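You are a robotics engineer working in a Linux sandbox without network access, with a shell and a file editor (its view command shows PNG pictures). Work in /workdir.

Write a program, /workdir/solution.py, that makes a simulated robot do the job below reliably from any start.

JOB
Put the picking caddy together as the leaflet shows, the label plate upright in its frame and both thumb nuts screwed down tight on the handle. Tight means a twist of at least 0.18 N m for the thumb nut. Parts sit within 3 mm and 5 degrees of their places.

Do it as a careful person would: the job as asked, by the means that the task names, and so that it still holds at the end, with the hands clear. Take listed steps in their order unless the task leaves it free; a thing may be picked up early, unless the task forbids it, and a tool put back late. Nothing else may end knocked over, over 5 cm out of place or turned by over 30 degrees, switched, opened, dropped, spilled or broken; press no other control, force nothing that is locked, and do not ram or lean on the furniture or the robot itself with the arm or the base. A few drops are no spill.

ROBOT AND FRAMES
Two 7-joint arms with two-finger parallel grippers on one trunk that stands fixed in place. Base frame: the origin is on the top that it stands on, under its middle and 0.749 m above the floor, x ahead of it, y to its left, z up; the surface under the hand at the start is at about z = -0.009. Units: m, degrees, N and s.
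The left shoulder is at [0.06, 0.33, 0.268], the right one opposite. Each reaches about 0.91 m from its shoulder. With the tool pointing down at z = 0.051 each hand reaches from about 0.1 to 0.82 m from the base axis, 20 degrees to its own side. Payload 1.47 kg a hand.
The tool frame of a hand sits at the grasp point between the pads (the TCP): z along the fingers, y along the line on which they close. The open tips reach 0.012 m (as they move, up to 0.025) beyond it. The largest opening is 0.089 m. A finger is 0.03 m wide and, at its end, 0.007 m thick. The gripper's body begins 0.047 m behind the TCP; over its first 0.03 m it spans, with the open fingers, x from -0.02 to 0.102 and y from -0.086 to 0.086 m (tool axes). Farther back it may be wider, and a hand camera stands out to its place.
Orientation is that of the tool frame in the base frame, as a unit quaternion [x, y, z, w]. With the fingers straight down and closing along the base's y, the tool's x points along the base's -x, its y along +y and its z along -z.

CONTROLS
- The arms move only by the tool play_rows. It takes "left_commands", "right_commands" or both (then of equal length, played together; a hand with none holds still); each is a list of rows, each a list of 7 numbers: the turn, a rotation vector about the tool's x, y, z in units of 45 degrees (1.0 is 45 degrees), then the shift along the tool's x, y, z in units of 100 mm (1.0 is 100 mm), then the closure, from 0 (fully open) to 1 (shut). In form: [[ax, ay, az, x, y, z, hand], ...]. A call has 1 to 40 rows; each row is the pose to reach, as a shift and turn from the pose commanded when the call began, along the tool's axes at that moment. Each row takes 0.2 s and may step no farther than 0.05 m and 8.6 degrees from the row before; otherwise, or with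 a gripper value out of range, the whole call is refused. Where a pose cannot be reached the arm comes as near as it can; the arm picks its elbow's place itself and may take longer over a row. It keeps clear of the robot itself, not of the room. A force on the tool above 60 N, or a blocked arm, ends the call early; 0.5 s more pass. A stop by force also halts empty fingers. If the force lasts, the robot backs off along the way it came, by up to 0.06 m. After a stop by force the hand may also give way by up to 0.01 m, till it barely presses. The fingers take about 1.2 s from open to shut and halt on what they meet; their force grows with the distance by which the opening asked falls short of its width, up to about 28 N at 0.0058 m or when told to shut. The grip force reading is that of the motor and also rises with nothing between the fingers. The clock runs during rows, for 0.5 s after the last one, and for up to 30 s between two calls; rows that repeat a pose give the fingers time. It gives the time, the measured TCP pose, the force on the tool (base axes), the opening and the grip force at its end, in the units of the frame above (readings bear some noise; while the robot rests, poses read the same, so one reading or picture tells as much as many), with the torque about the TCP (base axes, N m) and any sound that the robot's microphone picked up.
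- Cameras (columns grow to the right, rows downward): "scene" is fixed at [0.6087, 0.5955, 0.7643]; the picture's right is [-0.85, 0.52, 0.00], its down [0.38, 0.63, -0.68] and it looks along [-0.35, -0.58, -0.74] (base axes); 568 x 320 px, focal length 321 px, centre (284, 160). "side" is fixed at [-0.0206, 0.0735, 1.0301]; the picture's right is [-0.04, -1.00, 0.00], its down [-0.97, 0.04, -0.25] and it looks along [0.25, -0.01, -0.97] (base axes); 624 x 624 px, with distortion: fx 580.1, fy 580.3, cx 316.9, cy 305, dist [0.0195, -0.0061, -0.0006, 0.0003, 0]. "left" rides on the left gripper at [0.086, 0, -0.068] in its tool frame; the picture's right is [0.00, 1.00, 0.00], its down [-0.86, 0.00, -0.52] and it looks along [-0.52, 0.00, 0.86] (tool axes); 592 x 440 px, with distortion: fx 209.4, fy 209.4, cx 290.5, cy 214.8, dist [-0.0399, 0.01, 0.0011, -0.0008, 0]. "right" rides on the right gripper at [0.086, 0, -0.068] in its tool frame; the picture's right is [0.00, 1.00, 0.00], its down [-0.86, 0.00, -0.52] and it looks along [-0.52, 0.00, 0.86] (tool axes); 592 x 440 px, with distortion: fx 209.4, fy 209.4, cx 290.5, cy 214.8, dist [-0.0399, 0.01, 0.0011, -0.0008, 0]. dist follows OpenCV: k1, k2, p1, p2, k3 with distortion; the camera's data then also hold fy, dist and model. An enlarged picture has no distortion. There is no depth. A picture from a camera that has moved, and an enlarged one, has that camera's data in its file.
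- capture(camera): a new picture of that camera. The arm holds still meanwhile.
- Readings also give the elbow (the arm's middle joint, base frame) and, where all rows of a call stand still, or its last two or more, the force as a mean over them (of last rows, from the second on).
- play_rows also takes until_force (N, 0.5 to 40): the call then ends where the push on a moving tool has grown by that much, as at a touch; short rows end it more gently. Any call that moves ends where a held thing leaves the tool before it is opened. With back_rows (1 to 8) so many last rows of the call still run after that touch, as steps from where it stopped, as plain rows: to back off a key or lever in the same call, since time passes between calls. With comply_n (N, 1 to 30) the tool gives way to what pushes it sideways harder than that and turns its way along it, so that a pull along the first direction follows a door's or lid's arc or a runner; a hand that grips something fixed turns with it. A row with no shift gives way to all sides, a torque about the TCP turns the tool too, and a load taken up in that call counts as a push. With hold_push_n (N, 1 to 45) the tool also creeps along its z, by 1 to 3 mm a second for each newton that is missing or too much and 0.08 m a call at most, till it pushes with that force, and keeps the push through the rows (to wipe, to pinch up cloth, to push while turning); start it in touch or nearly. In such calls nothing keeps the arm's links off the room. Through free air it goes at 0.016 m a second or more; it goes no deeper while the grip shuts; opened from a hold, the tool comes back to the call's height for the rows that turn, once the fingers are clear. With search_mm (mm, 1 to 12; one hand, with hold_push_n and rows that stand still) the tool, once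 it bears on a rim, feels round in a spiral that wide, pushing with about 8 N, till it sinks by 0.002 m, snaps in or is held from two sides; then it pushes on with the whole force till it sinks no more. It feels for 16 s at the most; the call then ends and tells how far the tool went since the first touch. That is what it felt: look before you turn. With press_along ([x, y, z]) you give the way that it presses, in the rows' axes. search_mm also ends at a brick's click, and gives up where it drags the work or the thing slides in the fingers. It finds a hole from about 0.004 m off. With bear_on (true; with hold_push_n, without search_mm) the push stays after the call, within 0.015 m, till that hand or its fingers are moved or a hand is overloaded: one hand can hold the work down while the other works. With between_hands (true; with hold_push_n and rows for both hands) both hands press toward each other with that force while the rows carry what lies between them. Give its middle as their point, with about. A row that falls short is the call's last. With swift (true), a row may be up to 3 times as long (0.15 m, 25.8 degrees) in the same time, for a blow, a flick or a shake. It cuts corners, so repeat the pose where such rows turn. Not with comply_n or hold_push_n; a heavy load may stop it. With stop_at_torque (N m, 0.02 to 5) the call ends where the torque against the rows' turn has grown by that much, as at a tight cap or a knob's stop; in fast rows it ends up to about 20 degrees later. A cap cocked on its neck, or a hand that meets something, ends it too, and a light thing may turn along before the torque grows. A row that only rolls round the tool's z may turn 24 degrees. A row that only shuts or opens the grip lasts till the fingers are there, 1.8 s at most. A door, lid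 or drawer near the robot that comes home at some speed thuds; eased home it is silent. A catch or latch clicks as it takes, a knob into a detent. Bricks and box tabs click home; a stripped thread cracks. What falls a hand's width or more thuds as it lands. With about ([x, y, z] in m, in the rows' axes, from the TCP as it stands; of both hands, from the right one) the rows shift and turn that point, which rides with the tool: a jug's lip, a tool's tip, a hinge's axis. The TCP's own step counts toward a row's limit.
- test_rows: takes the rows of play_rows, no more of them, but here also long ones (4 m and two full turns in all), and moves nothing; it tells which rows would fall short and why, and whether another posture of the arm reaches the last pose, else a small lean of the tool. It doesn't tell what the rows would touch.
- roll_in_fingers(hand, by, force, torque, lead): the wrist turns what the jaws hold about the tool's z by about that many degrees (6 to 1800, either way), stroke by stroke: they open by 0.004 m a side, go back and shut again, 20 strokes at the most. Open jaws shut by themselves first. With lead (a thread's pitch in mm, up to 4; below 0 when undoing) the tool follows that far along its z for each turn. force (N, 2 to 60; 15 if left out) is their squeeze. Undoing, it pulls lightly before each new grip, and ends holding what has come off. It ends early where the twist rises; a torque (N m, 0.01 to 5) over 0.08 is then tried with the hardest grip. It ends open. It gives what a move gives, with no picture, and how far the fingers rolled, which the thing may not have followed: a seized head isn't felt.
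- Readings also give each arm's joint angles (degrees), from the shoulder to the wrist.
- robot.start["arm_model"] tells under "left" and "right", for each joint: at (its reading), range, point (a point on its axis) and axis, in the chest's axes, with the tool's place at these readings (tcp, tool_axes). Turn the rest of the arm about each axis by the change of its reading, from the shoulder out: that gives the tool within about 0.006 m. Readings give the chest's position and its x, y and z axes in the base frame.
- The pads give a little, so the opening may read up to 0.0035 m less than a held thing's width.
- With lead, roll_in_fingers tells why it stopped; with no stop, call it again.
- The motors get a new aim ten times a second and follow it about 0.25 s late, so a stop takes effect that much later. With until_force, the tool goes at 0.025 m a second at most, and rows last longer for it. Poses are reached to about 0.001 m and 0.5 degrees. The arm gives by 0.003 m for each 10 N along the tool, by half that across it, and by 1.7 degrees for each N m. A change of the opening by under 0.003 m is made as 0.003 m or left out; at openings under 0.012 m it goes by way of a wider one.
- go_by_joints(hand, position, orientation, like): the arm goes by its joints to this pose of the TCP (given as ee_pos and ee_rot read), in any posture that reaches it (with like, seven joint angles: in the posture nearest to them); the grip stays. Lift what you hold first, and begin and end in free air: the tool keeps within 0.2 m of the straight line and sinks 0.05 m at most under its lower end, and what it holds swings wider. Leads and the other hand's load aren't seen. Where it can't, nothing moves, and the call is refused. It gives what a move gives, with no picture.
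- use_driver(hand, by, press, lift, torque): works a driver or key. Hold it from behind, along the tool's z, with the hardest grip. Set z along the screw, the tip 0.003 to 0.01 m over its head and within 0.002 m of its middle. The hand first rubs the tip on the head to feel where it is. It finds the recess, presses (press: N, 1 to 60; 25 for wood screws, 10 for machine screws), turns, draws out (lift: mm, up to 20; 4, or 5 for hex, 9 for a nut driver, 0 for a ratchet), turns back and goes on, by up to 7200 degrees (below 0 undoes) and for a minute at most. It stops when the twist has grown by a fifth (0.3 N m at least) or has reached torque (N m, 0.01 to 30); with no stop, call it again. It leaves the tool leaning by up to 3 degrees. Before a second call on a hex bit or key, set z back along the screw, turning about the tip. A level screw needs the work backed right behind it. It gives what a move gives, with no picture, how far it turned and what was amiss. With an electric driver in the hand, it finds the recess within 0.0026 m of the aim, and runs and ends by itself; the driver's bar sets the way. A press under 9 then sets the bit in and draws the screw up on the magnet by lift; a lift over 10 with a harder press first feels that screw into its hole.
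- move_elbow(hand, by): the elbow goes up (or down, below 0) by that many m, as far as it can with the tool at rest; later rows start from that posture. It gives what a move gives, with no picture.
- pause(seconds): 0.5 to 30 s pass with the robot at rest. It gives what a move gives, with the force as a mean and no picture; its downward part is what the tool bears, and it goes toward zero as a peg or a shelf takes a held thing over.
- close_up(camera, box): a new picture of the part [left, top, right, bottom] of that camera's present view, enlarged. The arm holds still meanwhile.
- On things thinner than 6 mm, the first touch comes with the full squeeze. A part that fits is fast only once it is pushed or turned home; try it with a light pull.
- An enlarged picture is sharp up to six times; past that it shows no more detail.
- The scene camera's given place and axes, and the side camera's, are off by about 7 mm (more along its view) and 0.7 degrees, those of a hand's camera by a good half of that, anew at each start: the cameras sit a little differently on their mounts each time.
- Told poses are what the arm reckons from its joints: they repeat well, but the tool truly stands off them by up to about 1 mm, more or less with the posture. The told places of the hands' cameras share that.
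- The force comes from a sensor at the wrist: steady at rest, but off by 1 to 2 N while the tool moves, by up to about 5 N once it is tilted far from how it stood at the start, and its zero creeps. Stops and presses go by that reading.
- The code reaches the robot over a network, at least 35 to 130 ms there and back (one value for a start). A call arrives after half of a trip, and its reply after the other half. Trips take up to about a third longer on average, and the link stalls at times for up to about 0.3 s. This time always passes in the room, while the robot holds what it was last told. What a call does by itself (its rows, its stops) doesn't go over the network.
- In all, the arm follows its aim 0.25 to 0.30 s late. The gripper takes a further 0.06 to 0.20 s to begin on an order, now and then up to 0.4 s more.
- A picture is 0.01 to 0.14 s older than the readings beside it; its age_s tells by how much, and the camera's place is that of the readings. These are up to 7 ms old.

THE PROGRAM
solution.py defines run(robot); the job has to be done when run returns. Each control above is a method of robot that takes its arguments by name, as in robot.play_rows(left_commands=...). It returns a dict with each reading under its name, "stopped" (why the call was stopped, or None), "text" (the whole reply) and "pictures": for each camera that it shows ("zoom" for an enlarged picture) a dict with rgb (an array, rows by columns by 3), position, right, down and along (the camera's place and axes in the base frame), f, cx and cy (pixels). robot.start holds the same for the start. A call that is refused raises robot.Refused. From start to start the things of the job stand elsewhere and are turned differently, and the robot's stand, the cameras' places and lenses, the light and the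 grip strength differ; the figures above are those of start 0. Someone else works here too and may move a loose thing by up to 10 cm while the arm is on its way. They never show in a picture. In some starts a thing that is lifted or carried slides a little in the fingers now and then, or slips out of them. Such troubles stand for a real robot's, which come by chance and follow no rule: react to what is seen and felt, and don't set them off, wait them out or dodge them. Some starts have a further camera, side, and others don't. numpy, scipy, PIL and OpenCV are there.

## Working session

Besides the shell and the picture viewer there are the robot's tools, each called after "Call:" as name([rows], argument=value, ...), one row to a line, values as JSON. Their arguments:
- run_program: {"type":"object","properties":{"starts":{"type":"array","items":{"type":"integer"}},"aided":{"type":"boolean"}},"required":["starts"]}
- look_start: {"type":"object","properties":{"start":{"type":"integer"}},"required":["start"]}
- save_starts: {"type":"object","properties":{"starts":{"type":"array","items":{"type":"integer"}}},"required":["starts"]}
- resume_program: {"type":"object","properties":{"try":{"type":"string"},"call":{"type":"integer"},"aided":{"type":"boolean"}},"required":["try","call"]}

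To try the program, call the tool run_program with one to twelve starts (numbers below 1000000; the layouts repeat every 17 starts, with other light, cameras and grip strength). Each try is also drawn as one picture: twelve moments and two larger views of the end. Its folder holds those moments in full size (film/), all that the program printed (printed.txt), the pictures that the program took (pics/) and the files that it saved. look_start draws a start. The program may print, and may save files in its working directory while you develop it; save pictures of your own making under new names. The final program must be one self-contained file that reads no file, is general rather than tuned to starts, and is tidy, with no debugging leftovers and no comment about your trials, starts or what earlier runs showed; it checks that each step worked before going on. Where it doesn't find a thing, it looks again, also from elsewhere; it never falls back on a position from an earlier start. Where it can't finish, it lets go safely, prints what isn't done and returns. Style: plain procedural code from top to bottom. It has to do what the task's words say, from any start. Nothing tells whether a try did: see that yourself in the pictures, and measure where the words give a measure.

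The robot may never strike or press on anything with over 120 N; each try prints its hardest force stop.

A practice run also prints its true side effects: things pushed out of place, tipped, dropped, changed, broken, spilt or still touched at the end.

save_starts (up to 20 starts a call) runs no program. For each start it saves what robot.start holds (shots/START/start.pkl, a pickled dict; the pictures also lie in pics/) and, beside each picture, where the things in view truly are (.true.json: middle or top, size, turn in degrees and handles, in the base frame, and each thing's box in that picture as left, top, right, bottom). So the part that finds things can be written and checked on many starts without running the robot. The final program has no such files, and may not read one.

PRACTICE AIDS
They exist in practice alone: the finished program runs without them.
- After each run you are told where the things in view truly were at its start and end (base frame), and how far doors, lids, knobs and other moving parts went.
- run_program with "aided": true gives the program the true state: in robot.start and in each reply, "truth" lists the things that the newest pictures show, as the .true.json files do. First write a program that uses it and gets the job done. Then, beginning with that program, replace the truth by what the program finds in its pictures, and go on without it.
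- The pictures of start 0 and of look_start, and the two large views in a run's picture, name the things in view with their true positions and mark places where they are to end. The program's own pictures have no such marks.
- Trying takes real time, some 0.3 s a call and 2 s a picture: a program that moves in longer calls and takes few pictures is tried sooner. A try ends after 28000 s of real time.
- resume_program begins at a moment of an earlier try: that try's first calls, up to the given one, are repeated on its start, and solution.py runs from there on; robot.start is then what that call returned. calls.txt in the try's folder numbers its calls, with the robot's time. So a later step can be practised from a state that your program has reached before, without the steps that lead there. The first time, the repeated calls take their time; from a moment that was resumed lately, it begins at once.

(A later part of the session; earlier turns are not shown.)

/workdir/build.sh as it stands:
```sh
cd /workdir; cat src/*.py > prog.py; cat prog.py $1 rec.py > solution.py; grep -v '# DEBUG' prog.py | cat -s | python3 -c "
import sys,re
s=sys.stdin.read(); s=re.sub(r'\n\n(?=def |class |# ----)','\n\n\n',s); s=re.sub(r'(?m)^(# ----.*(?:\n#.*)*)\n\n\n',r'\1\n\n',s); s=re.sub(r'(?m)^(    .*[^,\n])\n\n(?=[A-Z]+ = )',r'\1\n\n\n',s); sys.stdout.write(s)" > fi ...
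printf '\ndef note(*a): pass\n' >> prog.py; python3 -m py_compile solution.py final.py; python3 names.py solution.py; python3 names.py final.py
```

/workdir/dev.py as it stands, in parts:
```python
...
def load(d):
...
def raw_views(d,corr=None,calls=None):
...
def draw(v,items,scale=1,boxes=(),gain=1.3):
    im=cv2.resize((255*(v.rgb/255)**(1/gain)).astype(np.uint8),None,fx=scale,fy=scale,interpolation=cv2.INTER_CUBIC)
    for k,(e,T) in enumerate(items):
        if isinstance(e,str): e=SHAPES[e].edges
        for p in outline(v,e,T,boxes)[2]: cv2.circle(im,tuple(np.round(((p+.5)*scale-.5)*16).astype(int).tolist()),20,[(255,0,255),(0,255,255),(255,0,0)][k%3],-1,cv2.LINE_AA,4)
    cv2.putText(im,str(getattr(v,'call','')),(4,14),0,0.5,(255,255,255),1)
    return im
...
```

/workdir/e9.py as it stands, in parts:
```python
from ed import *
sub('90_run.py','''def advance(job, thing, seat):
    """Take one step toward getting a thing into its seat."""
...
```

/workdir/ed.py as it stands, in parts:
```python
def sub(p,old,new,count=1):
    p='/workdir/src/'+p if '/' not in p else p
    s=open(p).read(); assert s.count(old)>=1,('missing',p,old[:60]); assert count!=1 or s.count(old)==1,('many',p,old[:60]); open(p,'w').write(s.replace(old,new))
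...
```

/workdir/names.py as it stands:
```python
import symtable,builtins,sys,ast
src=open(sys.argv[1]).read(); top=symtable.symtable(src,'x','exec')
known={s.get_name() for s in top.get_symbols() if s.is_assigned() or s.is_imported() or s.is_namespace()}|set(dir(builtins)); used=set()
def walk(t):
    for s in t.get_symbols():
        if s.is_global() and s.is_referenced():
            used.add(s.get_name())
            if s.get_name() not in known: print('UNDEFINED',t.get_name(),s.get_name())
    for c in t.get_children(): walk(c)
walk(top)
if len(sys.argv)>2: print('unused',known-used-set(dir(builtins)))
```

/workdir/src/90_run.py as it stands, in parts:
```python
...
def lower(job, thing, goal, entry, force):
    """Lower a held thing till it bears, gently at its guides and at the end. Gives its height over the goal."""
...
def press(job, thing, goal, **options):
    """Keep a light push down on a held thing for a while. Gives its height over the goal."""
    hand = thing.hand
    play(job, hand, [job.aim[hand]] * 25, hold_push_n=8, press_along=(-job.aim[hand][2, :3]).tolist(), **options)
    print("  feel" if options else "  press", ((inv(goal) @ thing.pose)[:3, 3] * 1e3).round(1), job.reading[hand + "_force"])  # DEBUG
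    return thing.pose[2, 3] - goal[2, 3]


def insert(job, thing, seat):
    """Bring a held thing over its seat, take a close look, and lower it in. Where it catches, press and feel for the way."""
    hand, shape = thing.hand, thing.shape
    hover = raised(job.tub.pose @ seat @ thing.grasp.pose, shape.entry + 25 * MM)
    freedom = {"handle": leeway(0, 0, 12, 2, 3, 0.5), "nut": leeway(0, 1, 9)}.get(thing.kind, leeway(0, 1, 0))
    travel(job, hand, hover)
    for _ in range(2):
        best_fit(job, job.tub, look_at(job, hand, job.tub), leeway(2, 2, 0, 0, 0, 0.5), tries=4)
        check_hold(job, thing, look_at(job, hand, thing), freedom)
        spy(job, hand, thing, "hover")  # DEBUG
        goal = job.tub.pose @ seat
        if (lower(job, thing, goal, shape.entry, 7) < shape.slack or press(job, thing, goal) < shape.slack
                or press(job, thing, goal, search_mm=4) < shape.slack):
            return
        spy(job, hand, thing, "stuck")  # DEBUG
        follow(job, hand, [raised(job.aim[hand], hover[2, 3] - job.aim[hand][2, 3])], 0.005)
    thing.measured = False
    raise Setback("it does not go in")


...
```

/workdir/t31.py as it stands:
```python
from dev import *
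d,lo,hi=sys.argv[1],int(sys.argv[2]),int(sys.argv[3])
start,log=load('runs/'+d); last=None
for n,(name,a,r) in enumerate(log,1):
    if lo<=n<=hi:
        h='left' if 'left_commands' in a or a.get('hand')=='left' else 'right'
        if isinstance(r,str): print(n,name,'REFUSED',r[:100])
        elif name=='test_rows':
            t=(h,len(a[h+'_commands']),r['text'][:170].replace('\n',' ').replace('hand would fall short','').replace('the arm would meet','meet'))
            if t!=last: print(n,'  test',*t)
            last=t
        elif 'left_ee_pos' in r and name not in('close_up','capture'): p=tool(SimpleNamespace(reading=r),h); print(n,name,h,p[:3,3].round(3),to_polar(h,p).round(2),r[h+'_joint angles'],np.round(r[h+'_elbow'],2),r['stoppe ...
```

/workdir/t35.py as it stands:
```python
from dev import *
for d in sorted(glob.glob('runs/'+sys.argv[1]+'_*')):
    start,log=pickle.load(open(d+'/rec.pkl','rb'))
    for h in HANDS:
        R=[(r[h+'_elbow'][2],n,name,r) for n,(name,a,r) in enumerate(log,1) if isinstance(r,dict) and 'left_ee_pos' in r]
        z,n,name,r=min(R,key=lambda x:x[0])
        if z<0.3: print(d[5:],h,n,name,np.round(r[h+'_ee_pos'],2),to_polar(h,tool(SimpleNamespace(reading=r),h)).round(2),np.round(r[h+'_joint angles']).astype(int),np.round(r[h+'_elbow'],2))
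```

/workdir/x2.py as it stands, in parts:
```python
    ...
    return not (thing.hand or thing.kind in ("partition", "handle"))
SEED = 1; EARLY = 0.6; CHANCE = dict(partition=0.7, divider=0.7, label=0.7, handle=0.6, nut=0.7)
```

```bash
cd /workdir && python3 t35.py '02[4-6]' 2>&1 | tail -40 | cut -c1-200
```

```text
024_start11 right 1127 play_rows [ 0.09 -0.58  0.25] [  0.25 -82.61   0.25 262.61   0.11  -0.11] [-149  110  145  141  -55  138   -3] [-0.18 -0.5   0.21]
024_start13 right 841 play_rows [ 0.18 -0.37  0.22] [  0.13 -19.89   0.22 320.19  17.39   9.94] [ 36 -92 -44 157 -26 110 -94] [-0.15 -0.53  0.3 ]
024_start14 left 677 play_rows [0.16 0.2  0.08] [  0.16 -52.79   0.08  60.24  -0.44   1.46] [ 93 -96 -65 181 -63  95 -78] [0.12 0.62 0.26]
024_start4 left 859 play_rows [0.18 0.28 0.15] [  0.13 -20.38   0.15  50.26 -20.08  34.85] [ 68 -94 -72 158 -34 106 -94] [-0.    0.62  0.27]
024_start5 left 1253 play_rows [0.23 0.33 0.06] [ 0.17  0.75  0.06 92.17 -0.07 -0.25] [ 42 -97 -73 181 -73  96 -44] [-0.12  0.56  0.25]
025_start46 right 382 play_rows [ 0.21 -0.29  0.09] [  0.15  16.56   0.09 258.55   0.18  -0.48] [  60 -109  -63  182  -63  107  -33] [-0.04 -0.6   0.2 ]
025_start56 left 240 play_rows [0.23 0.33 0.07] [ 0.17  0.54  0.07 92.46 -0.    0.16] [ 43 -94 -68 180 -68  94 -43] [-0.12  0.57  0.27]
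026_start59 left 245 play_rows [0.22 0.31 0.07] [ 0.16 -7.26  0.07 99.85 -0.08 -0.08] [  54 -113  -78  181  -78  113  -32] [-0.06  0.58  0.16]
026_start66 left 428 play_rows [0.1  0.19 0.1 ] [  0.14 -72.86   0.1   95.82  -0.26   2.99] [ 115 -116  -64  181  -60  114  -39] [0.22 0.56 0.16]
```

```bash
cd /workdir && python3 - <<'E'
from ed import *
sub('90_run.py','''        if (lower(job, thing, goal, shape.entry, 7) < shape.slack or press(job, thing, goal) < shape.slack
                or press(job, thing, goal, search_mm=4) < shape.slack):
            return
''','''        for feel in ({}, {"search_mm": 4}):
            if lower(job, thing, goal, shape.entry, 7) < shape.slack or press(job, thing, goal, **feel) < shape.slack:
                return
''')
E
sed -i 's/^SEED = 1; EARLY = 0.6/SEED = 2; EARLY = 0.5/' x2.py; sh build.sh x2.py; tail -42 solution.py | head -8
```

```text
def install(job, thing, seat):
    STATE.rng = STATE.rng or np.random.default_rng(int(abs(job.robot.start["left_ee_pos"][0]) * 1e5) + SEED)
    STATE.thing = thing if STATE.rng.random() < CHANCE[thing.kind] else None
    if plain_install(job, thing, seat): return True
    print("FAILED", thing.kind); thing.seated = True
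    return not (thing.hand or thing.kind in ("partition", "handle"))
SEED = 2; EARLY = 0.5; CHANCE = dict(partition=0.7, divider=0.7, label=0.7, handle=0.6, nut=0.7)
```

Call:
run_program(starts=[0,1,2,5,6,8,10,14,16], aided=true)

```text
start 0: the program ran to its end; ended at 1707 s after 952 calls; force stops 0; side effects: none; picture: runs/027_start0/film.png
truly, at the start (base frame, m): long partition middle [0.381, -0.175, 0.029], turned -88.0 degrees; short divider middle [0.314, 0.442, 0.028], turned 2.0 degrees; short divider middle [0.316, 0.392, 0.028], turned 2.0 degrees; short divider middle [0.318, 0.343, 0.028], turned 2.0 degrees; short divider middle [0.321, 0.293, 0.028], turned 2.0 degrees; label plate middle [0.208, 0.343, 0.021], turned -88.0 degrees; carry handle middle [0.149, -0.164, 0.023], turned -161.0 degrees; thumb nut middle [0.281, -0.274, -0.001], turned -33.0 degrees; thumb nut middle [0.516, -0.152, -0.001], turned -4.0 degrees; leaflet middle [0.565, 0.199, 0.123], turned -72.0 degrees; caddy tub middle [0.265, 0.095, 0.036], turned -88.0 degrees
truly, at the end (base frame, m): long partition middle [0.269, 0.096, 0.028], turned -88.0 degrees; short divider middle [0.228, 0.136, 0.027], turned 2.0 degrees; short divider middle [0.308, 0.139, 0.027], turned 2.0 degrees; short divider middle [0.23, 0.053, 0.027], turned 2.0 degrees; short divider middle [0.31, 0.055, 0.027], turned 2.0 degrees; label plate middle [0.186, 0.093, 0.05], turned -88.0 degrees; carry handle middle [0.268, 0.096, 0.095], turned -88.0 degrees; thumb nut middle [0.273, -0.014, 0.077], turned 121.0 degrees; thumb nut middle [0.265, 0.206, 0.077], turned -113.0 degrees
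[952] The caddy is put together.

start 1: the program ran to its end; ended at 1443 s after 868 calls; force stops 0; side effects: none; picture: runs/027_start1/film.png
truly, at the start (base frame, m): long partition middle [0.375, -0.181, 0.029], turned -89.0 degrees; short divider middle [0.321, 0.438, 0.028], turned 1.0 degrees; short divider middle [0.322, 0.388, 0.028], turned 1.0 degrees; short divider middle [0.323, 0.338, 0.028], turned 1.0 degrees; short divider middle [0.324, 0.288, 0.028], turned 1.0 degrees; label plate middle [0.213, 0.34, 0.021], turned -89.0 degrees; carry handle middle [0.27, -0.206, 0.023], turned -83.0 degrees; thumb nut middle [0.13, 0.018, -0.001], turned 30.0 degrees; thumb nut middle [0.095, -0.193, -0.001], turned 72.0 degrees; leaflet middle [0.5, 0.15, 0.123], turned -89.0 degrees; caddy tub middle [0.265, 0.091, 0.036], turned -89.0 degrees
truly, at the end (base frame, m): long partition middle [0.269, 0.09, 0.028], turned -88.0 degrees; short divider middle [0.228, 0.131, 0.027], turned 2.0 degrees; short divider middle [0.307, 0.133, 0.027], turned 2.0 degrees; short divider middle [0.232, 0.047, 0.027], turned 1.0 degrees; short divider middle [0.311, 0.049, 0.027], turned 2.0 degrees; label plate middle [0.187, 0.088, 0.05], turned 92.0 degrees; carry handle middle [0.269, 0.09, 0.094], turned -88.0 degrees; thumb nut middle [0.266, 0.201, 0.076], turned 66.0 degrees; thumb nut middle [0.273, -0.019, 0.076], turned 115.0 degrees
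[868] The caddy is put together.

start 2: the program ran to its end; ended at 2124 s after 1292 calls; force stops 0; side effects: none; picture: runs/027_start2/film.png
truly, at the start (base frame, m): long partition middle [0.406, 0.0, 0.029], turned -96.0 degrees; short divider middle [0.431, 0.621, 0.028], turned -6.0 degrees; short divider middle [0.425, 0.571, 0.028], turned -6.0 degrees; short divider middle [0.42, 0.522, 0.028], turned -6.0 degrees; short divider middle [0.415, 0.472, 0.028], turned -6.0 degrees; label plate middle [0.311, 0.538, 0.021], turned -96.0 degrees; carry handle middle [0.195, -0.114, 0.023], turned 21.0 degrees; thumb nut middle [0.488, 0.043, -0.001], turned 23.0 degrees; thumb nut middle [0.583, 0.007, -0.001], turned -76.0 degrees; caddy tub middle [0.331, 0.285, 0.036], turned -96.0 degrees; leaflet middle [0.614, 0.359, 0.124], turned -98.0 degrees
truly, at the end (base frame, m): long partition middle [0.334, 0.286, 0.028], turned 84.0 degrees; short divider middle [0.299, 0.331, 0.027], turned 175.0 degrees; short divider middle [0.377, 0.323, 0.027], turned -6.0 degrees; short divider middle [0.291, 0.247, 0.027], turned -5.0 degrees; short divider middle [0.369, 0.24, 0.027], turned -6.0 degrees; label plate middle [0.253, 0.293, 0.05], turned 84.0 degrees; carry handle middle [0.334, 0.285, 0.095], turned 84.0 degrees; thumb nut middle [0.324, 0.175, 0.077], turned -72.0 degrees; thumb nut middle [0.259, 0.19, 0.008], turned 67.0 degrees
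[1292] The caddy is put together.

start 5: the program ran to its end; ended at 1942 s after 1168 calls; force stops 0; side effects: none; picture: runs/027_start5/film.png
truly, at the start (base frame, m): long partition middle [0.404, -0.186, 0.034], turned -87.0 degrees; short divider middle [0.334, 0.432, 0.033], turned 3.0 degrees; short divider middle [0.337, 0.382, 0.033], turned 3.0 degrees; short divider middle [0.339, 0.332, 0.033], turned 3.0 degrees; short divider middle [0.342, 0.282, 0.033], turned 3.0 degrees; label plate middle [0.229, 0.332, 0.026], turned -87.0 degrees; carry handle middle [0.308, -0.246, 0.028], turned -72.0 degrees; thumb nut middle [0.099, -0.229, 0.004], turned 19.0 degrees; thumb nut middle [0.145, -0.082, 0.004], turned 146.0 degrees; leaflet middle [0.609, 0.068, 0.128], turned -71.0 degrees; caddy tub middle [0.287, 0.084, 0.041], turned -87.0 degrees
truly, at the end (base frame, m): long partition middle [0.29, 0.085, 0.033], turned -87.0 degrees; short divider middle [0.248, 0.125, 0.032], turned 3.0 degrees; short divider middle [0.327, 0.129, 0.032], turned 3.0 degrees; short divider middle [0.252, 0.04, 0.032], turned -177.0 degrees; short divider middle [0.331, 0.045, 0.032], turned -177.0 degrees; label plate middle [0.208, 0.08, 0.055], turned 93.0 degrees; carry handle middle [0.29, 0.085, 0.1], turned -87.0 degrees; thumb nut middle [0.295, -0.025, 0.082], turned 121.0 degrees; thumb nut middle [0.052, -0.031, 0.009], turned 71.0 degrees
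[1168] The caddy is put together.

start 6: the program ran to its end; ended at 1587 s after 844 calls; force stops 0; side effects: none; picture: runs/027_start6/film.png
truly, at the start (base frame, m): long partition middle [0.353, -0.503, 0.029], turned -90.0 degrees; short divider middle [0.313, 0.117, 0.028], turned 0.0 degrees; short divider middle [0.313, 0.067, 0.028], turned 0.0 degrees; short divider middle [0.313, 0.017, 0.028], turned 0.0 degrees; short divider middle [0.313, -0.033, 0.028], turned 0.0 degrees; label plate middle [0.203, 0.022, 0.021], turned -90.0 degrees; carry handle middle [0.046, -0.544, 0.023], turned -128.0 degrees; thumb nut middle [0.394, -0.233, -0.001], turned 80.0 degrees; thumb nut middle [0.262, -0.474, -0.001], turned 30.0 degrees; leaflet middle [0.57, -0.165, 0.123], turned -77.0 degrees; caddy tub middle [0.249, -0.228, 0.036], turned -90.0 degrees
truly, at the end (base frame, m): long partition middle [0.254, -0.229, 0.028], turned 90.0 degrees; short divider middle [0.215, -0.187, 0.027], turned -180.0 degrees; short divider middle [0.293, -0.186, 0.027], turned 1.0 degrees; short divider middle [0.215, -0.271, 0.027], turned 0.0 degrees; short divider middle [0.294, -0.271, 0.027], turned 1.0 degrees; label plate middle [0.172, -0.23, 0.05], turned -90.0 degrees; carry handle middle [0.254, -0.228, 0.095], turned 90.0 degrees; thumb nut middle [0.253, -0.119, 0.077], turned 121.0 degrees; thumb nut middle [0.254, -0.339, 0.077], turned 114.0 degrees
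[844] The caddy is put together.

start 8: the program ran to its end; ended at 1674 s after 904 calls; force stops 0; side effects: none; picture: runs/027_start8/film.png
truly, at the start (base frame, m): long partition middle [0.395, -0.21, 0.038], turned -88.0 degrees; short divider middle [0.329, 0.408, 0.036], turned 2.0 degrees; short divider middle [0.331, 0.358, 0.036], turned 2.0 degrees; short divider middle [0.333, 0.308, 0.036], turned 2.0 degrees; short divider middle [0.335, 0.258, 0.036], turned 2.0 degrees; label plate middle [0.223, 0.308, 0.029], turned -88.0 degrees; carry handle middle [0.34, -0.269, 0.031], turned -78.0 degrees; thumb nut middle [0.128, -0.211, 0.007], turned -8.0 degrees; thumb nut middle [0.053, -0.218, 0.007], turned 62.0 degrees; leaflet middle [0.507, 0.118, 0.132], turned -89.0 degrees; caddy tub middle [0.28, 0.061, 0.044], turned -88.0 degrees
truly, at the end (base frame, m): long partition middle [0.36, -0.182, 0.02], turned -82.0 degrees; short divider middle [0.329, 0.408, 0.036], turned 2.0 degrees; short divider middle [0.331, 0.358, 0.036], turned 2.0 degrees; short divider middle [0.333, 0.308, 0.036], turned 2.0 degrees; short divider middle [0.335, 0.258, 0.036], turned 2.0 degrees; label plate middle [0.223, 0.308, 0.029], turned -88.0 degrees; carry handle middle [0.336, -0.281, 0.031], turned -78.0 degrees; thumb nut middle [0.128, -0.211, 0.007], turned -8.0 degrees; thumb nut middle [0.053, -0.218, 0.007], turned 62.0 degrees
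[904] Not done: partition, divider, divider, divider, divider, label, handle, nut, nut

start 10: the program ran to its end; ended at 2017 s after 1132 calls; force stops 0; side effects: none; picture: runs/027_start10/film.png
truly, at the start (base frame, m): long partition middle [0.405, -0.28, 0.029], turned -85.0 degrees; short divider middle [0.316, 0.335, 0.027], turned 5.0 degrees; short divider middle [0.32, 0.285, 0.027], turned 5.0 degrees; short divider middle [0.324, 0.235, 0.027], turned 5.0 degrees; short divider middle [0.328, 0.185, 0.027], turned 5.0 degrees; label plate middle [0.214, 0.231, 0.02], turned -85.0 degrees; carry handle middle [0.324, -0.322, 0.022], turned -101.0 degrees; thumb nut middle [0.545, -0.263, -0.002], turned -137.0 degrees; thumb nut middle [0.204, -0.372, -0.002], turned -158.0 degrees; leaflet middle [0.562, 0.021, 0.123], turned -90.0 degrees; caddy tub middle [0.28, -0.014, 0.035], turned -85.0 degrees
truly, at the end (base frame, m): long partition middle [0.284, -0.014, 0.028], turned -86.0 degrees; short divider middle [0.241, 0.026, 0.026], turned 4.0 degrees; short divider middle [0.319, 0.031, 0.026], turned -176.0 degrees; short divider middle [0.248, -0.058, 0.026], turned -176.0 degrees; short divider middle [0.326, -0.053, 0.026], turned 4.0 degrees; label plate middle [0.201, -0.019, 0.049], turned -86.0 degrees; carry handle middle [0.283, -0.013, 0.094], turned -86.0 degrees; thumb nut middle [0.276, 0.096, 0.076], turned -119.0 degrees; thumb nut middle [0.291, -0.123, 0.076], turned 77.0 degrees
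[1132] The caddy is put together.

start 14: the program ran to its end; ended at 7690 s after 4105 calls; force stops 4, the hardest at 89 N; side effects: none; picture: runs/027_start14/film.png
truly, at the start (base frame, m): long partition middle [0.423, -0.251, 0.036], turned -83.0 degrees; short divider middle [0.309, 0.36, 0.034], turned 7.0 degrees; short divider middle [0.315, 0.31, 0.034], turned 7.0 degrees; short divider middle [0.321, 0.261, 0.034], turned 7.0 degrees; short divider middle [0.327, 0.211, 0.034], turned 7.0 degrees; label plate middle [0.211, 0.253, 0.027], turned -83.0 degrees; carry handle middle [0.322, -0.406, 0.029], turned 13.0 degrees; thumb nut middle [0.558, -0.265, 0.005], turned -39.0 degrees; thumb nut middle [0.28, -0.262, 0.005], turned 135.0 degrees; leaflet middle [0.582, 0.013, 0.13], turned -91.0 degrees; caddy tub middle [0.287, 0.01, 0.042], turned -83.0 degrees
truly, at the end (base frame, m): long partition middle [0.292, 0.01, 0.035], turned -83.0 degrees; short divider middle [0.248, 0.047, 0.033], turned 7.0 degrees; short divider middle [0.327, 0.057, 0.033], turned -173.0 degrees; short divider middle [0.258, -0.037, 0.033], turned 7.0 degrees; short divider middle [0.337, -0.027, 0.033], turned 8.0 degrees; label plate middle [0.211, 0.0, 0.056], turned -83.0 degrees; carry handle middle [0.292, 0.011, 0.101], turned 97.0 degrees; thumb nut middle [0.584, -0.145, 0.008], turned -38.0 degrees; thumb nut middle [0.278, 0.119, 0.083], turned 70.0 degrees
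[4105] The caddy is put together.

start 16: the program ran to its end; ended at 1479 s after 791 calls; force stops 0; side effects: none; picture: runs/027_start16/film.png
truly, at the start (base frame, m): long partition middle [0.424, -0.238, 0.033], turned -85.0 degrees; short divider middle [0.326, 0.375, 0.032], turned 5.0 degrees; short divider middle [0.331, 0.325, 0.032], turned 5.0 degrees; short divider middle [0.336, 0.276, 0.032], turned 5.0 degrees; short divider middle [0.34, 0.226, 0.032], turned 5.0 degrees; label plate middle [0.226, 0.27, 0.025], turned -85.0 degrees; carry handle middle [0.384, -0.253, 0.027], turned -86.0 degrees; thumb nut middle [0.128, -0.033, 0.003], turned -149.0 degrees; thumb nut middle [0.312, -0.224, 0.003], turned -121.0 degrees; leaflet middle [0.615, 0.003, 0.127], turned -96.0 degrees; caddy tub middle [0.295, 0.026, 0.04], turned -85.0 degrees
truly, at the end (base frame, m): long partition middle [0.299, 0.025, 0.032], turned -84.0 degrees; short divider middle [0.256, 0.063, 0.031], turned -174.0 degrees; short divider middle [0.334, 0.072, 0.031], turned 7.0 degrees; short divider middle [0.265, -0.02, 0.031], turned 6.0 degrees; short divider middle [0.343, -0.012, 0.031], turned 7.0 degrees; label plate middle [0.26, 0.094, 0.017], turned -80.0 degrees; carry handle middle [0.3, 0.027, 0.099], turned -84.0 degrees; thumb nut middle [0.287, 0.135, 0.081], turned -108.0 degrees; thumb nut middle [0.31, -0.083, 0.081], turned 28.0 degrees
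[791] The caddy is put together.
```

```bash
cd /workdir && sh build.sh && python3 tb.py 027 520
```

```text
== 027_start0 done 9 calls 952
  divi: 109@Lseat0 DROPsv=(0.40,0.26,-0.01)t89/0.60 155@Rhand16p 180@Lseat1 DONE
  divi: 214@Lseat0 DROPsv=(0.47,0.01,-0.01)t90/0.58 261@Rhand14p 285@Lseat0 DONE
  labe: 386@Lseat6 DROPsv=(0.26,0.35,-0.01)t91/0.51 431@Lhand15p <the fingers did not get it> 446@Lhand21p 469@Rseat1 DONE
  hand: 505@Rseat1 DROPsv=(0.17,-0.12,0.02)t0/0.63 552@Rseat0 DONE
  nut: 591@Rseat0 DROPsv=(0.31,-0.08,-0.00)t180/0.63 634@Rtable21 654@Rtable13 674@Rseat0 705@Rseat0 728@Rseat0 DONE
  nut: 749@Rseat0 nut?0.01/0.0 <it is not where it was>sv=(0.51,-0.06,-0.00)t2/0.68 787@Rseat0 DROPsv=(0.41,-0.14,-0.00)t180/0.62 831@Rtable20 852@Rtable12 873@Rseat0 909@Lseat1 932@Lseat1 DONE
== 027_start1 done 9 calls 868
  part: 69@Rseat0 DROPsv=(0.38,-0.18,0.03)t0/0.65 117@Lseat0 DONE
  divi: 221@Lseat0 DROPsv=(0.31,0.13,0.07)t37/0.74 264@Lseat1 DONE
  divi: 294@Lseat0 DROPsv=(0.28,0.44,0.03)t8/0.74 341@Lseat1 DONE
  labe: 380@Lseat6 <the fingers did not get it> 400@Lseat8 DONE
  nut: 518@Rtable8 DROPsv=(0.12,-0.02,-0.00)t3/0.68 565@Ltable7 587@Lseat0 617@Lseat0 645@Rseat0 DONE
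  nut: 666@Rtable6 DROPsv=(0.14,-0.04,-0.00)t179/0.71 726@Rtable29 748@Rtable24 768@Rtable16 791@Rseat0 823@Rseat0 846@Rseat1 DONE
== 027_start2 done 8 calls 1292
  part: 71@Lseat0 DROPsvsv=(0.47,0.02,-0.00)t90/0.46 143@Rhand14p 173@Lseat0 DONE
  divi: 244@Lseat0 DROPsv=(0.48,0.40,-0.01)t90/0.71 287@Lhand18p 310@Rseat1 DONE
  divi: 349@Lseat0 DROPsv=(0.43,0.57,0.03)t0/0.65 392@Lseat1f DONE
  divi: 424@Lseat0 DROPsv=(0.42,0.58,0.01)t90/0.69 468@Lhand14p 491@Rseat4 SLIPsv=(0.18,0.21,-0.01)t90/0.69 553@Rhand22p SLIPsv=(0.18,0.21,-0.01)t90/0.74 618@Lhand23p 642@Rseat8 DONE
  labe: 683@Lseat3 DROPsv=(0.22,0.29,0.02)t0/0.69 727@Lseat4 DONE
  hand: 758@Lseat0 DROPsv=(0.36,0.20,0.09)t1/0.52 803@Lseat0f DONE
  nut: 852@Lseat0 DROPsvsv=(0.53,0.06,-0.00)t2/0.63 919@Lseat0 948@Lseat0 971@Lseat0 DONE
  nut: 992@Lseat0 nut?0.03/0.61 <it is not where it was>s*13=(0.26,0.19,0.01)t88/0.31 [1290] No hand can get at the nut. FAILED
== 027_start5 done 8 calls 1168
  part: 69@Rseat0 DROPsv=(0.40,-0.12,0.04)t9/0.75 116@Lseat0 DONE
  divi: 155@Lseat0 DROPsv=(0.33,0.04,0.08)t41/0.82 198@Lseat1 DONE
  divi: 230@Lseat0 DROPsv=(0.37,0.33,0.03)t8/0.77 274@Lseat0 DONE
  divi: 304@Lseat0 DROPsv=(0.33,0.13,0.08)t37/0.87 347@Lseat1 DONE
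  labe: 410@Lseat4 DROPsv=(0.07,0.10,-0.00)t91/0.68 457@Lhand22p SLIPsv=(0.42,0.27,-0.00)t90/0.62 501@Lhand14p 524@Rseat1 DONE
  hand: 560@Rseat0 DROPsv=(0.34,-0.17,0.03)t5/0.61 608@Lseat0 DONE
  nut: 650@Rtable10 DROPsv=(0.25,-0.12,0.00)t2/0.69 696@Rseat0 SLIPsv=(0.27,-0.15,0.00)t179/0.67 747@Ltable28 775@Rtable19 SLIP <the held thing left the tool; the >sv=(0.26,-0.16,0.01)t91/0.50 823@Rtable14 843@Rseat0 876@Lseat0 899@Lseat0 DONE
  nut: 923@Rseat0 DROPs*13 [1165] The nut is nowhere to be seen. FAILED
== 027_start6 done 9 calls 844
  divi: 108@Rseat0 DROPsv=(0.31,-0.02,0.01)t91/0.79 151@Rhand10p 174@Lseat1 DONE
  divi: 250@Rseat0 DROPsv=(0.43,-0.29,-0.01)t90/0.75 295@Rhand17p 317@Lseat4f DONE
  divi: 354@Lseat0 DROPsv=(0.29,0.07,0.01)t90/0.67 400@Rhand14p 423@Lseat1 DONE
  labe: 462@Rseat4 DROPsv=(0.20,0.02,0.02)t0/0.60 506@Rseat4 SLIPsvsv=(0.22,-0.06,0.02)t25/0.67 574@Rseat4 DONE
  nut: 649@Rseat2 DROPsv=(0.20,-0.55,-0.00)t1/0.53 692@Rseat2 723@Rseat4 746@Rseat4 DONE
== 027_start8 done 0 calls 904
  part: 68@Rseat0 DROPsv=(0.36,-0.18,0.02)t109/0.48 113@NUDGEsvsv=(0.36,-0.18,0.02)t109/0.51 175@NUDGEsv=(0.36,-0.18,0.02)t111/0.70 213@NUDGEsv=(0.36,-0.18,0.02)t110/0.78 249@NUDGEsv=(0.36,-0.18,0.02)t110/0.77 285@NUDGEsv=(0.36,-0.18,0.02)t110/0.72 321@NUDGEsv=(0.36,-0.18,0.02)t110/0.74 357@NUDGEsv=(0.36,-0.18,0.02)t109/0.72 397@NUDGEsv=(0.36,-0.18,0.02)t110/0.74 434@NUDGEsv=(0.36,-0.18,0.02)t110/0.74 472@NUDGEsv=(0.36,-0.18,0.02)t110/0.71 512@NUDGEsv=(0.36,-0.18,0.02)t110/0.71 551@NUDGEsv=(0.36,-0.18,0.02)t110/0.74 
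   [904] Not done: partition, divider, divider, divider, divider, label, handle, nut, nut
== 027_start10 done 9 calls 1132
  divi: 106@Rseat0 DROPsv=(0.33,0.15,0.01)t90/0.69 149@Rhand10p 173@Lseat0 DONE
  divi: 208@Lseat0 DROPsv=(0.34,-0.08,0.06)t90/0.80 252@Lhand14p 275@Rseat1 DONE
  divi: 312@Lseat0 DROPsv=(0.41,0.12,-0.01)t90/0.73 358@Rhand14p 382@Lseat0 DONE
  divi: 416@Lseat0 DROPsv=(0.19,0.18,0.00)t69/0.75 460@Lhand11p 483@Rseat0 DONE
  labe: 520@Lseat3 DROPsv=(0.20,-0.02,0.06)t41/0.81 563@Lseat2 DONE
  hand: 600@Rseat0 DROPsv=(0.38,-0.27,0.01)t72/0.70 646@Rseat8 DONE
  nut: 720@Rtable8 DROPsv=(0.23,-0.36,-0.00)t180/0.64 764@Rtable21 787@Ltable20 808@Ltable21 <the fingers did not get it> 826@Rtable21 846@Rtable21 866@Rtable15 889@Lseat0 921@Lseat0 945@Lseat1 DONE
  nut: 968@Rseat0 DROPsv=(0.60,-0.20,0.00)t12/0.61 1011@Rtable7 1033@Lseat0 1067@Lseat0 1090@Lseat0 1111@Lseat0 DONE
== 027_start14 done 8 calls 4105
  divi: 108@Rseat0 DROPsv=(0.44,-0.07,-0.00)t90/0.66 153@Lhand13p div?0.62/0.37 177@Rseat1 DONE
  divi: 212@Lseat0 DROPsv=(0.33,0.22,0.02)t90/0.70 258@Rhand10p 281@Lseat0 DONE
  divi: 316@Lseat0 DROPsv=(0.39,0.25,-0.00)t90/0.60 360@Lhand16p 383@Rseat4ff <it does not go in> 427@Rhand19 438@Rseat1f DONE
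  labe: 500@Lseat3 DROPsv=(0.22,0.25,0.04)t1/0.62 545@Lseat3f DONE
  hand: 583@Rseat0 DROPsv=(0.30,-0.02,0.10)t4/0.58 631@Lseat0 DONE
  nut: 670@Rseat0 DROPs*10 <the force on the tool passed its l>s*10 <the force on the tool passed its l>s*10 FORCE@1174s <the arm fell short>s*10 FORCE@1336s <the arm fell short>s*10 FORCE@1530s <the arm fell short>s*10 <the force on the tool passed its l>s*10 FORCE@1869s <the arm fell short>s*10 FORCE@2047s <the arm fell short>s*10 FORCE@2226s <the arm fell short>s*10 <the force on the tool passed its l>s*10 FORCE@2582s <the arm fell short>s*10 FORCE@2745s <the arm fell short>s*10 FORCE@2907s <the arm fell short>s*1
  nut: 3980@Lseat0 DROPsv=(0.24,0.18,0.01)t1/0.59 4028@Rseat0 4059@Rseat0 4085@Lseat0 DONE
== 027_start16 done 8 calls 791
  divi: 108@Rseat0 DROPsv=(0.42,0.11,0.01)t88/0.80 151@Rhand17p 175@Lseat4f DONE
  divi: 276@Lseat0 DROPsv=(0.27,0.52,-0.00)t90/0.66 321@Lhand13p 344@Rseat0 DONE
  labe: 378@Rseat3 DROPsv=(0.26,0.08,0.03)t90/0.74 [418] No hand can get at the label. FAILED
  nut: 462@Rseat0 DROPsvsv=(0.30,-0.06,0.09)t90/0.54 533@Rtable21 556@Ltable13 576@Lseat0 606@Lseat0 631@Rseat0 DONE
  nut: 652@Rtable7 DROPsv=(0.13,-0.03,0.00)t0/0.66 697@Rtable6 717@Rseat0 748@Rseat0 771@Rseat0 DONE
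```

```bash
cd /workdir && grep -n "play stopped" runs/027_start14/log.txt | grep -v "left the tool" | cut -c1-260; grep -h "play  " runs/027_start14/log.txt | awk '$3>9' | cut -c1-90 | head -20
```

```text
183:[837]    play stopped in row 7 (left hand): the force on the tool passed its limit at 77 N (the readings are from after the stop); the commanded pose is now the measured one 11.6 0.2 [-1.7, -0.4, 0.3] 0.0881 []
197:[1013]    play stopped in row 7 (left hand): the force on the tool passed its limit at 81 N (the readings are from after the stop); the commanded pose is now the measured one 11.5 0.2 [-2.3, 0.1, 0.5] 0.0883 []
257:[1709]    play stopped in row 7 (left hand): the force on the tool passed its limit at 89 N (the readings are from after the stop); the commanded pose is now the measured one 11.2 0.2 [-0.2, 1.2, 1.5] 0.0883 []
315:[2406]    play stopped in row 7 (left hand): the force on the tool passed its limit at 78 N (the readings are from after the stop); the commanded pose is now the measured one 12.0 0.4 [0.8, 0.5, 3.6] 0.0883 []
[422]    play  40.9 0.3 [-0.8, -0.9, 8.1] 0.0028 []
[1177]    play  37.9 3.3 [0.7, 0.0, 0.2] 0.0883 []
[1339]    play  35.2 3.3 [0.5, 0.3, 0.4] 0.0883 []
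[1533]    play  35.5 3.4 [0.4, 1.1, 1.3] 0.0883 []
[1872]    play  38.9 3.7 [0.7, 1.1, 2.2] 0.0883 []
[2050]    play  38.0 3.4 [1.2, 2.0, 2.6] 0.0883 []
[2229]    play  36.4 3.4 [1.3, 1.6, 2.6] 0.0883 []
[2585]    play  36.3 3.6 [1.6, 0.5, 2.9] 0.0883 []
[2748]    play  33.4 3.1 [1.6, 1.0, 2.7] 0.0883 []
[2910]    play  36.1 3.2 [2.0, 1.4, 2.8] 0.0883 []
[3103]    play  35.0 3.2 [2.2, 0.9, 2.6] 0.0883 []
[3282]    play  36.1 3.2 [2.3, 0.9, 2.2] 0.0883 []
[3460]    play  36.1 3.6 [2.2, 0.4, 2.3] 0.0883 []
[3616]    play  36.5 3.4 [2.4, 0.4, 2.2] 0.0883 []
[3796]    play  39.9 3.9 [2.5, 0.0, 1.8] 0.0883 []
[3976]    play  35.6 3.4 [2.1, -0.2, 1.7] 0.0883 []
```

```bash
cd /workdir && awk -F'[][]' '$2>=670 && $2<=860' runs/027_start14/log.txt | cut -c1-160; python3 t31.py 027_start14 812 842 | cut -c1-230; python3 - <<'E'
from dev import *
d='runs/027_start14'
V=raw_views(d,None,set(range(1,66))|set(range(815,840)))
L=[v for v in V if v.call<36 and v.hand=='left']
ims=[cv2.resize(draw(v,[]),(480,357)) for v in L[:8]+[v for v in V if v.call>814][-4:]]
Image.fromarray(np.vstack([np.hstack(ims[k:k+4]) for k in range(0,12,4)])).save('v.png')
E
```

```text
[670]  plan nut right seat0.6 [  0.5    7.37   0.03 154.45  -0.    -0.  ] [  0.34  43.1    0.1  211.96   0.    -0.  ] 1 0.027 [ 0.  0. 16.]
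[678]   refit nut  2 [-0.   0.4  0.9] [-0.   0.   1.5] 0.6 0.87
[680]   gripped 0.0265 [-0.2, -0.4, 0.6] [ 0.1  0.4 -0.2]
[683]    DROP 4 22
[684] Setback with the nut: it slipped out of the fingers
[697]   search [ 0.53 -0.25 -0.  ] 4 [0.3, 0.24, 0.23]
[709]   search [ 0.62 -0.25 -0.  ] 4 [0.26, 0.24, 0.2]
[721]   search [ 0.36 -0.25 -0.  ] 4 [0.27, 0.22, 0.19]
[747]   search [ 0.62  0.   -0.  ] 4 [0.2, 0.19, 0.17]
[759]   search [ 0.62 -0.5  -0.  ] 4 [0.31, 0.3, 0.3]
[771]   search [ 0.36  0.   -0.  ] 4 [0.24, 0.22, 0.19]
[784]   search [ 0.36 -0.5  -0.  ] 4 [0.3, 0.29, 0.27]
[796]   search [ 0.1  -0.25 -0.  ] 4 [0.21, 0.2, 0.19]
[810]   search [ 0.1  0.  -0. ] 4 [0.24, 0.24, 0.22]
[823]   search [ 0.1 -0.5 -0. ] 4 [0.25, 0.22, 0.22]
[837]    play stopped in row 7 (left hand): the force on the tool passed its limit at 77 N (the readings are from after the stop); the commanded pose is now the
[837] Setback with the nut: stopped in row 7 (left hand): the force on the tool passed its limit at 77 N (the readings are from after the stop); the commanded p
[856]   search [ 0.53 -0.25 -0.  ] 4 [0.2, 0.19, 0.18]
812 play_rows right [ 0.178 -0.508  0.248] [  0.21 -56.38   0.25 326.22   0.     0.16] [2.4, -74.0, -35.2, 152.3, -34.0, 97.1, -103.1] [-0.21 -0.37  0.39] None
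814   test right 9 every row is in reach
815 play_rows right [ 0.088 -0.515  0.248] [  0.19 -81.23   0.25  95.24   0.     0.  ] [-83.4, -62.9, 1.5, 157.9, 1.3, 85.0, 83.1] [ 0.03 -0.09  0.45] None
816 play_rows right [ 0.064 -0.496  0.248] [  0.17 -88.59   0.25  28.49  -0.14   0.21] [-108.7, -70.7, 12.2, 159.3, 11.4, 90.8, 135.7] [ 0.15 -0.09  0.41] None
818   test right 4 every row is in reach
819 play_rows right [ 0.108 -0.579  0.249] [  0.25 -79.11   0.25  78.99   0.     0.11] [-90.8, -46.3, 9.1, 150.7, 6.7, 75.4, 93.9] [ 0.07 -0.15  0.51] None
821   test right 5 every row is in reach
822 play_rows right [ 0.092 -0.579  0.249] [  0.25 -82.57   0.25 262.45   0.23  -0.11] [-44.1, -53.7, -28.4, 149.9, -22.7, 81.1, -58.0] [-0.11 -0.2   0.48] None
824   test right 3 every row is in reach
825 play_rows right [ 0.19  -0.686  0.32 ] [  0.38 -70.02   0.32 180.22  -0.25   0.04] [-49.3, -20.7, -17.2, 121.5, -6.3, 78.2, 5.6] [ 0.01 -0.3   0.56] None
826 play_rows left [0.19  0.687 0.32 ] [  0.38  69.99   0.32 180.06  -0.07   0.09] [-33.4, -22.8, -30.0, 120.8, -11.5, 79.5, 10.8] [-0.01  0.31  0.56] None
827   test left 5 every row is in reach
828 play_rows left [0.656 0.253 0.247] [  0.6   -7.33   0.25 247.43  -0.02   0.26] [6.5, 25.8, 1.1, 79.3, -0.5, 75.1, 67.7] [0.23 0.31 0.51] None
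830   test left 4 every row is in reach
831 play_rows left [0.541 0.243 0.248] [  0.49 -10.24   0.25 280.15   0.24   0.08] [10.9, 2.9, -0.6, 110.2, -0.1, 67.0, 100.3] [0.13 0.32 0.56] None
833   test left 5 every row is in reach
834 play_rows left [0.541 0.257 0.249] [ 0.49 -8.58  0.25 98.42 -0.08 -0.08] [6.2, 2.4, 2.4, 110.7, 0.0, 66.8, -81.6] [0.12 0.32 0.56] None
836   test left 2 every row is in reach
837 play_rows left [0.688 0.257 0.249] [ 0.63 -6.62  0.25 96.54 -0.16  0.16] [5.2, 33.5, 2.0, 67.2, -0.9, 79.4, -83.0] [0.27 0.31 0.48] stopped in row 7 (left hand): the force on the tool passed i
838   test left 6 every row is in reach
839 play_rows left [ 0.537 -0.126  0.249] [  0.66 -43.7    0.25 193.55   0.17   0.19] [41.5, 42.5, 4.4, 52.5, -2.9, 85.2, 14.7] [0.24 0.17 0.45] None
841   test left 3 every row is in reach
842 play_rows left [ 0.484 -0.12   0.223] [  0.62 -46.68   0.22 106.79 -17.45  10.14] [20.8, 28.2, 24.8, 85.7, 9.2, 64.3, -81.1] [0.22 0.24 0.5 ] None
```

View /workdir/runs/027_start14/film.png

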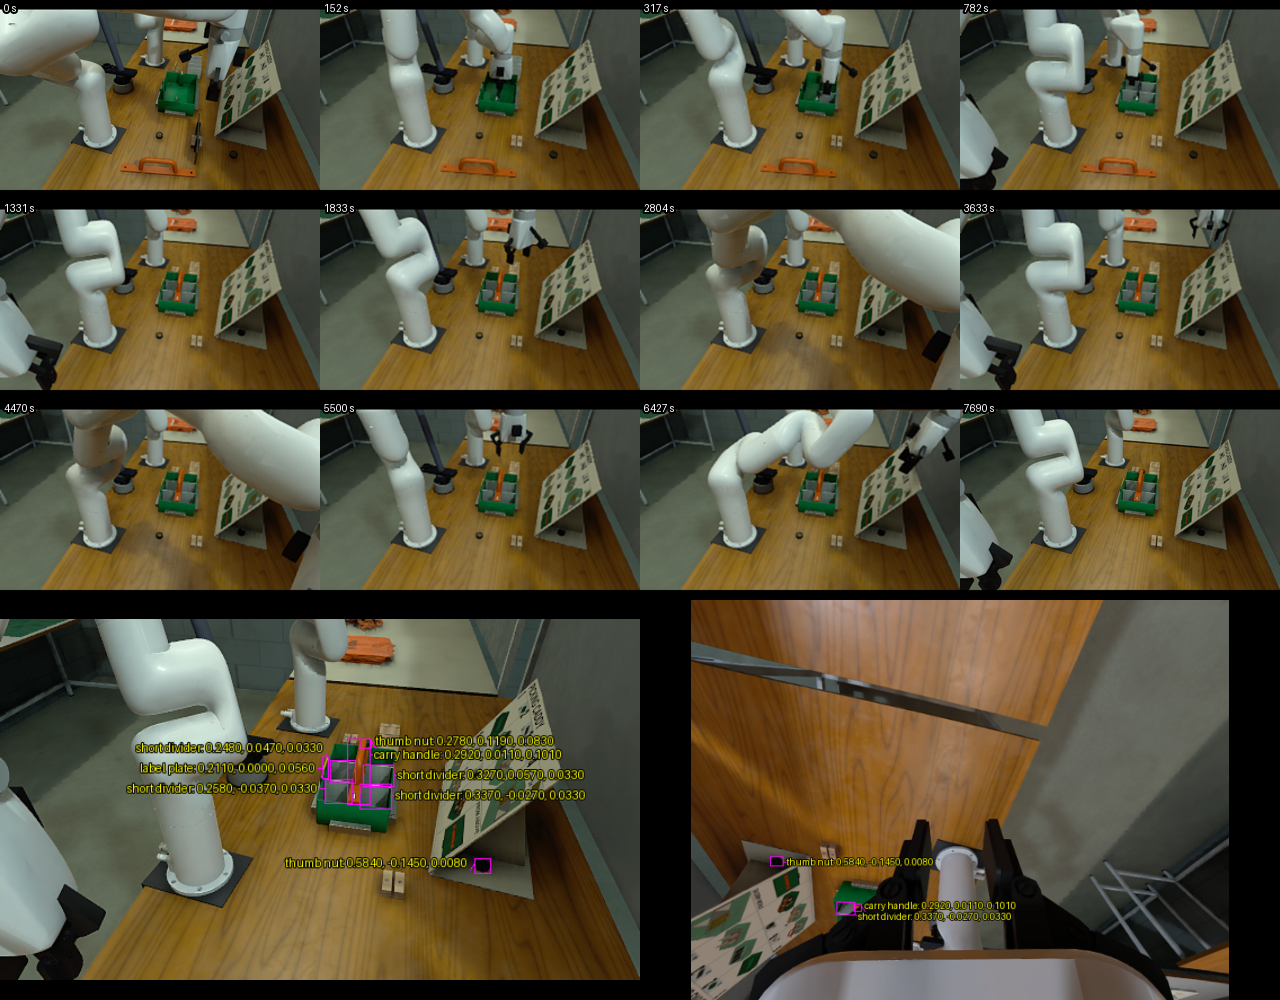

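```bash
cd /workdir && python3 - <<'E'
from PIL import Image, ImageDraw
S=Image.new('RGB',(4*480,5*270))
for s in range(17):
    im=Image.open('shots/%d/pics/000_scene.png'%s).convert('RGB').resize((480,270)); ImageDraw.Draw(im).text((4,4),str(s),fill=(255,255,0)); S.paste(im,(s%4*480,s//4*270))
S.save('v2.png')
import pickle,numpy as np
start,log=pickle.load(open('runs/027_start14/rec.pkl','rb'))
for n in (1174,1336,1530): r=log[n-1][2]; print(r['left_ee_pos'],r['left_force'],r['left_ft_torque'],r['left_width'])
E
```

```text
[0.6938, 0.2568, 0.2476] [-47.1, 2.3, -9.4] [-0.01, -2.34, 0.49] 0.0817
[0.6938, 0.2556, 0.2476] [-47.2, 3.1, -9.2] [-0.11, -2.35, 0.49] 0.0817
[0.6936, 0.2569, 0.2467] [-47.7, 2.6, -8.3] [-0.15, -2.38, 0.43] 0.0817
```

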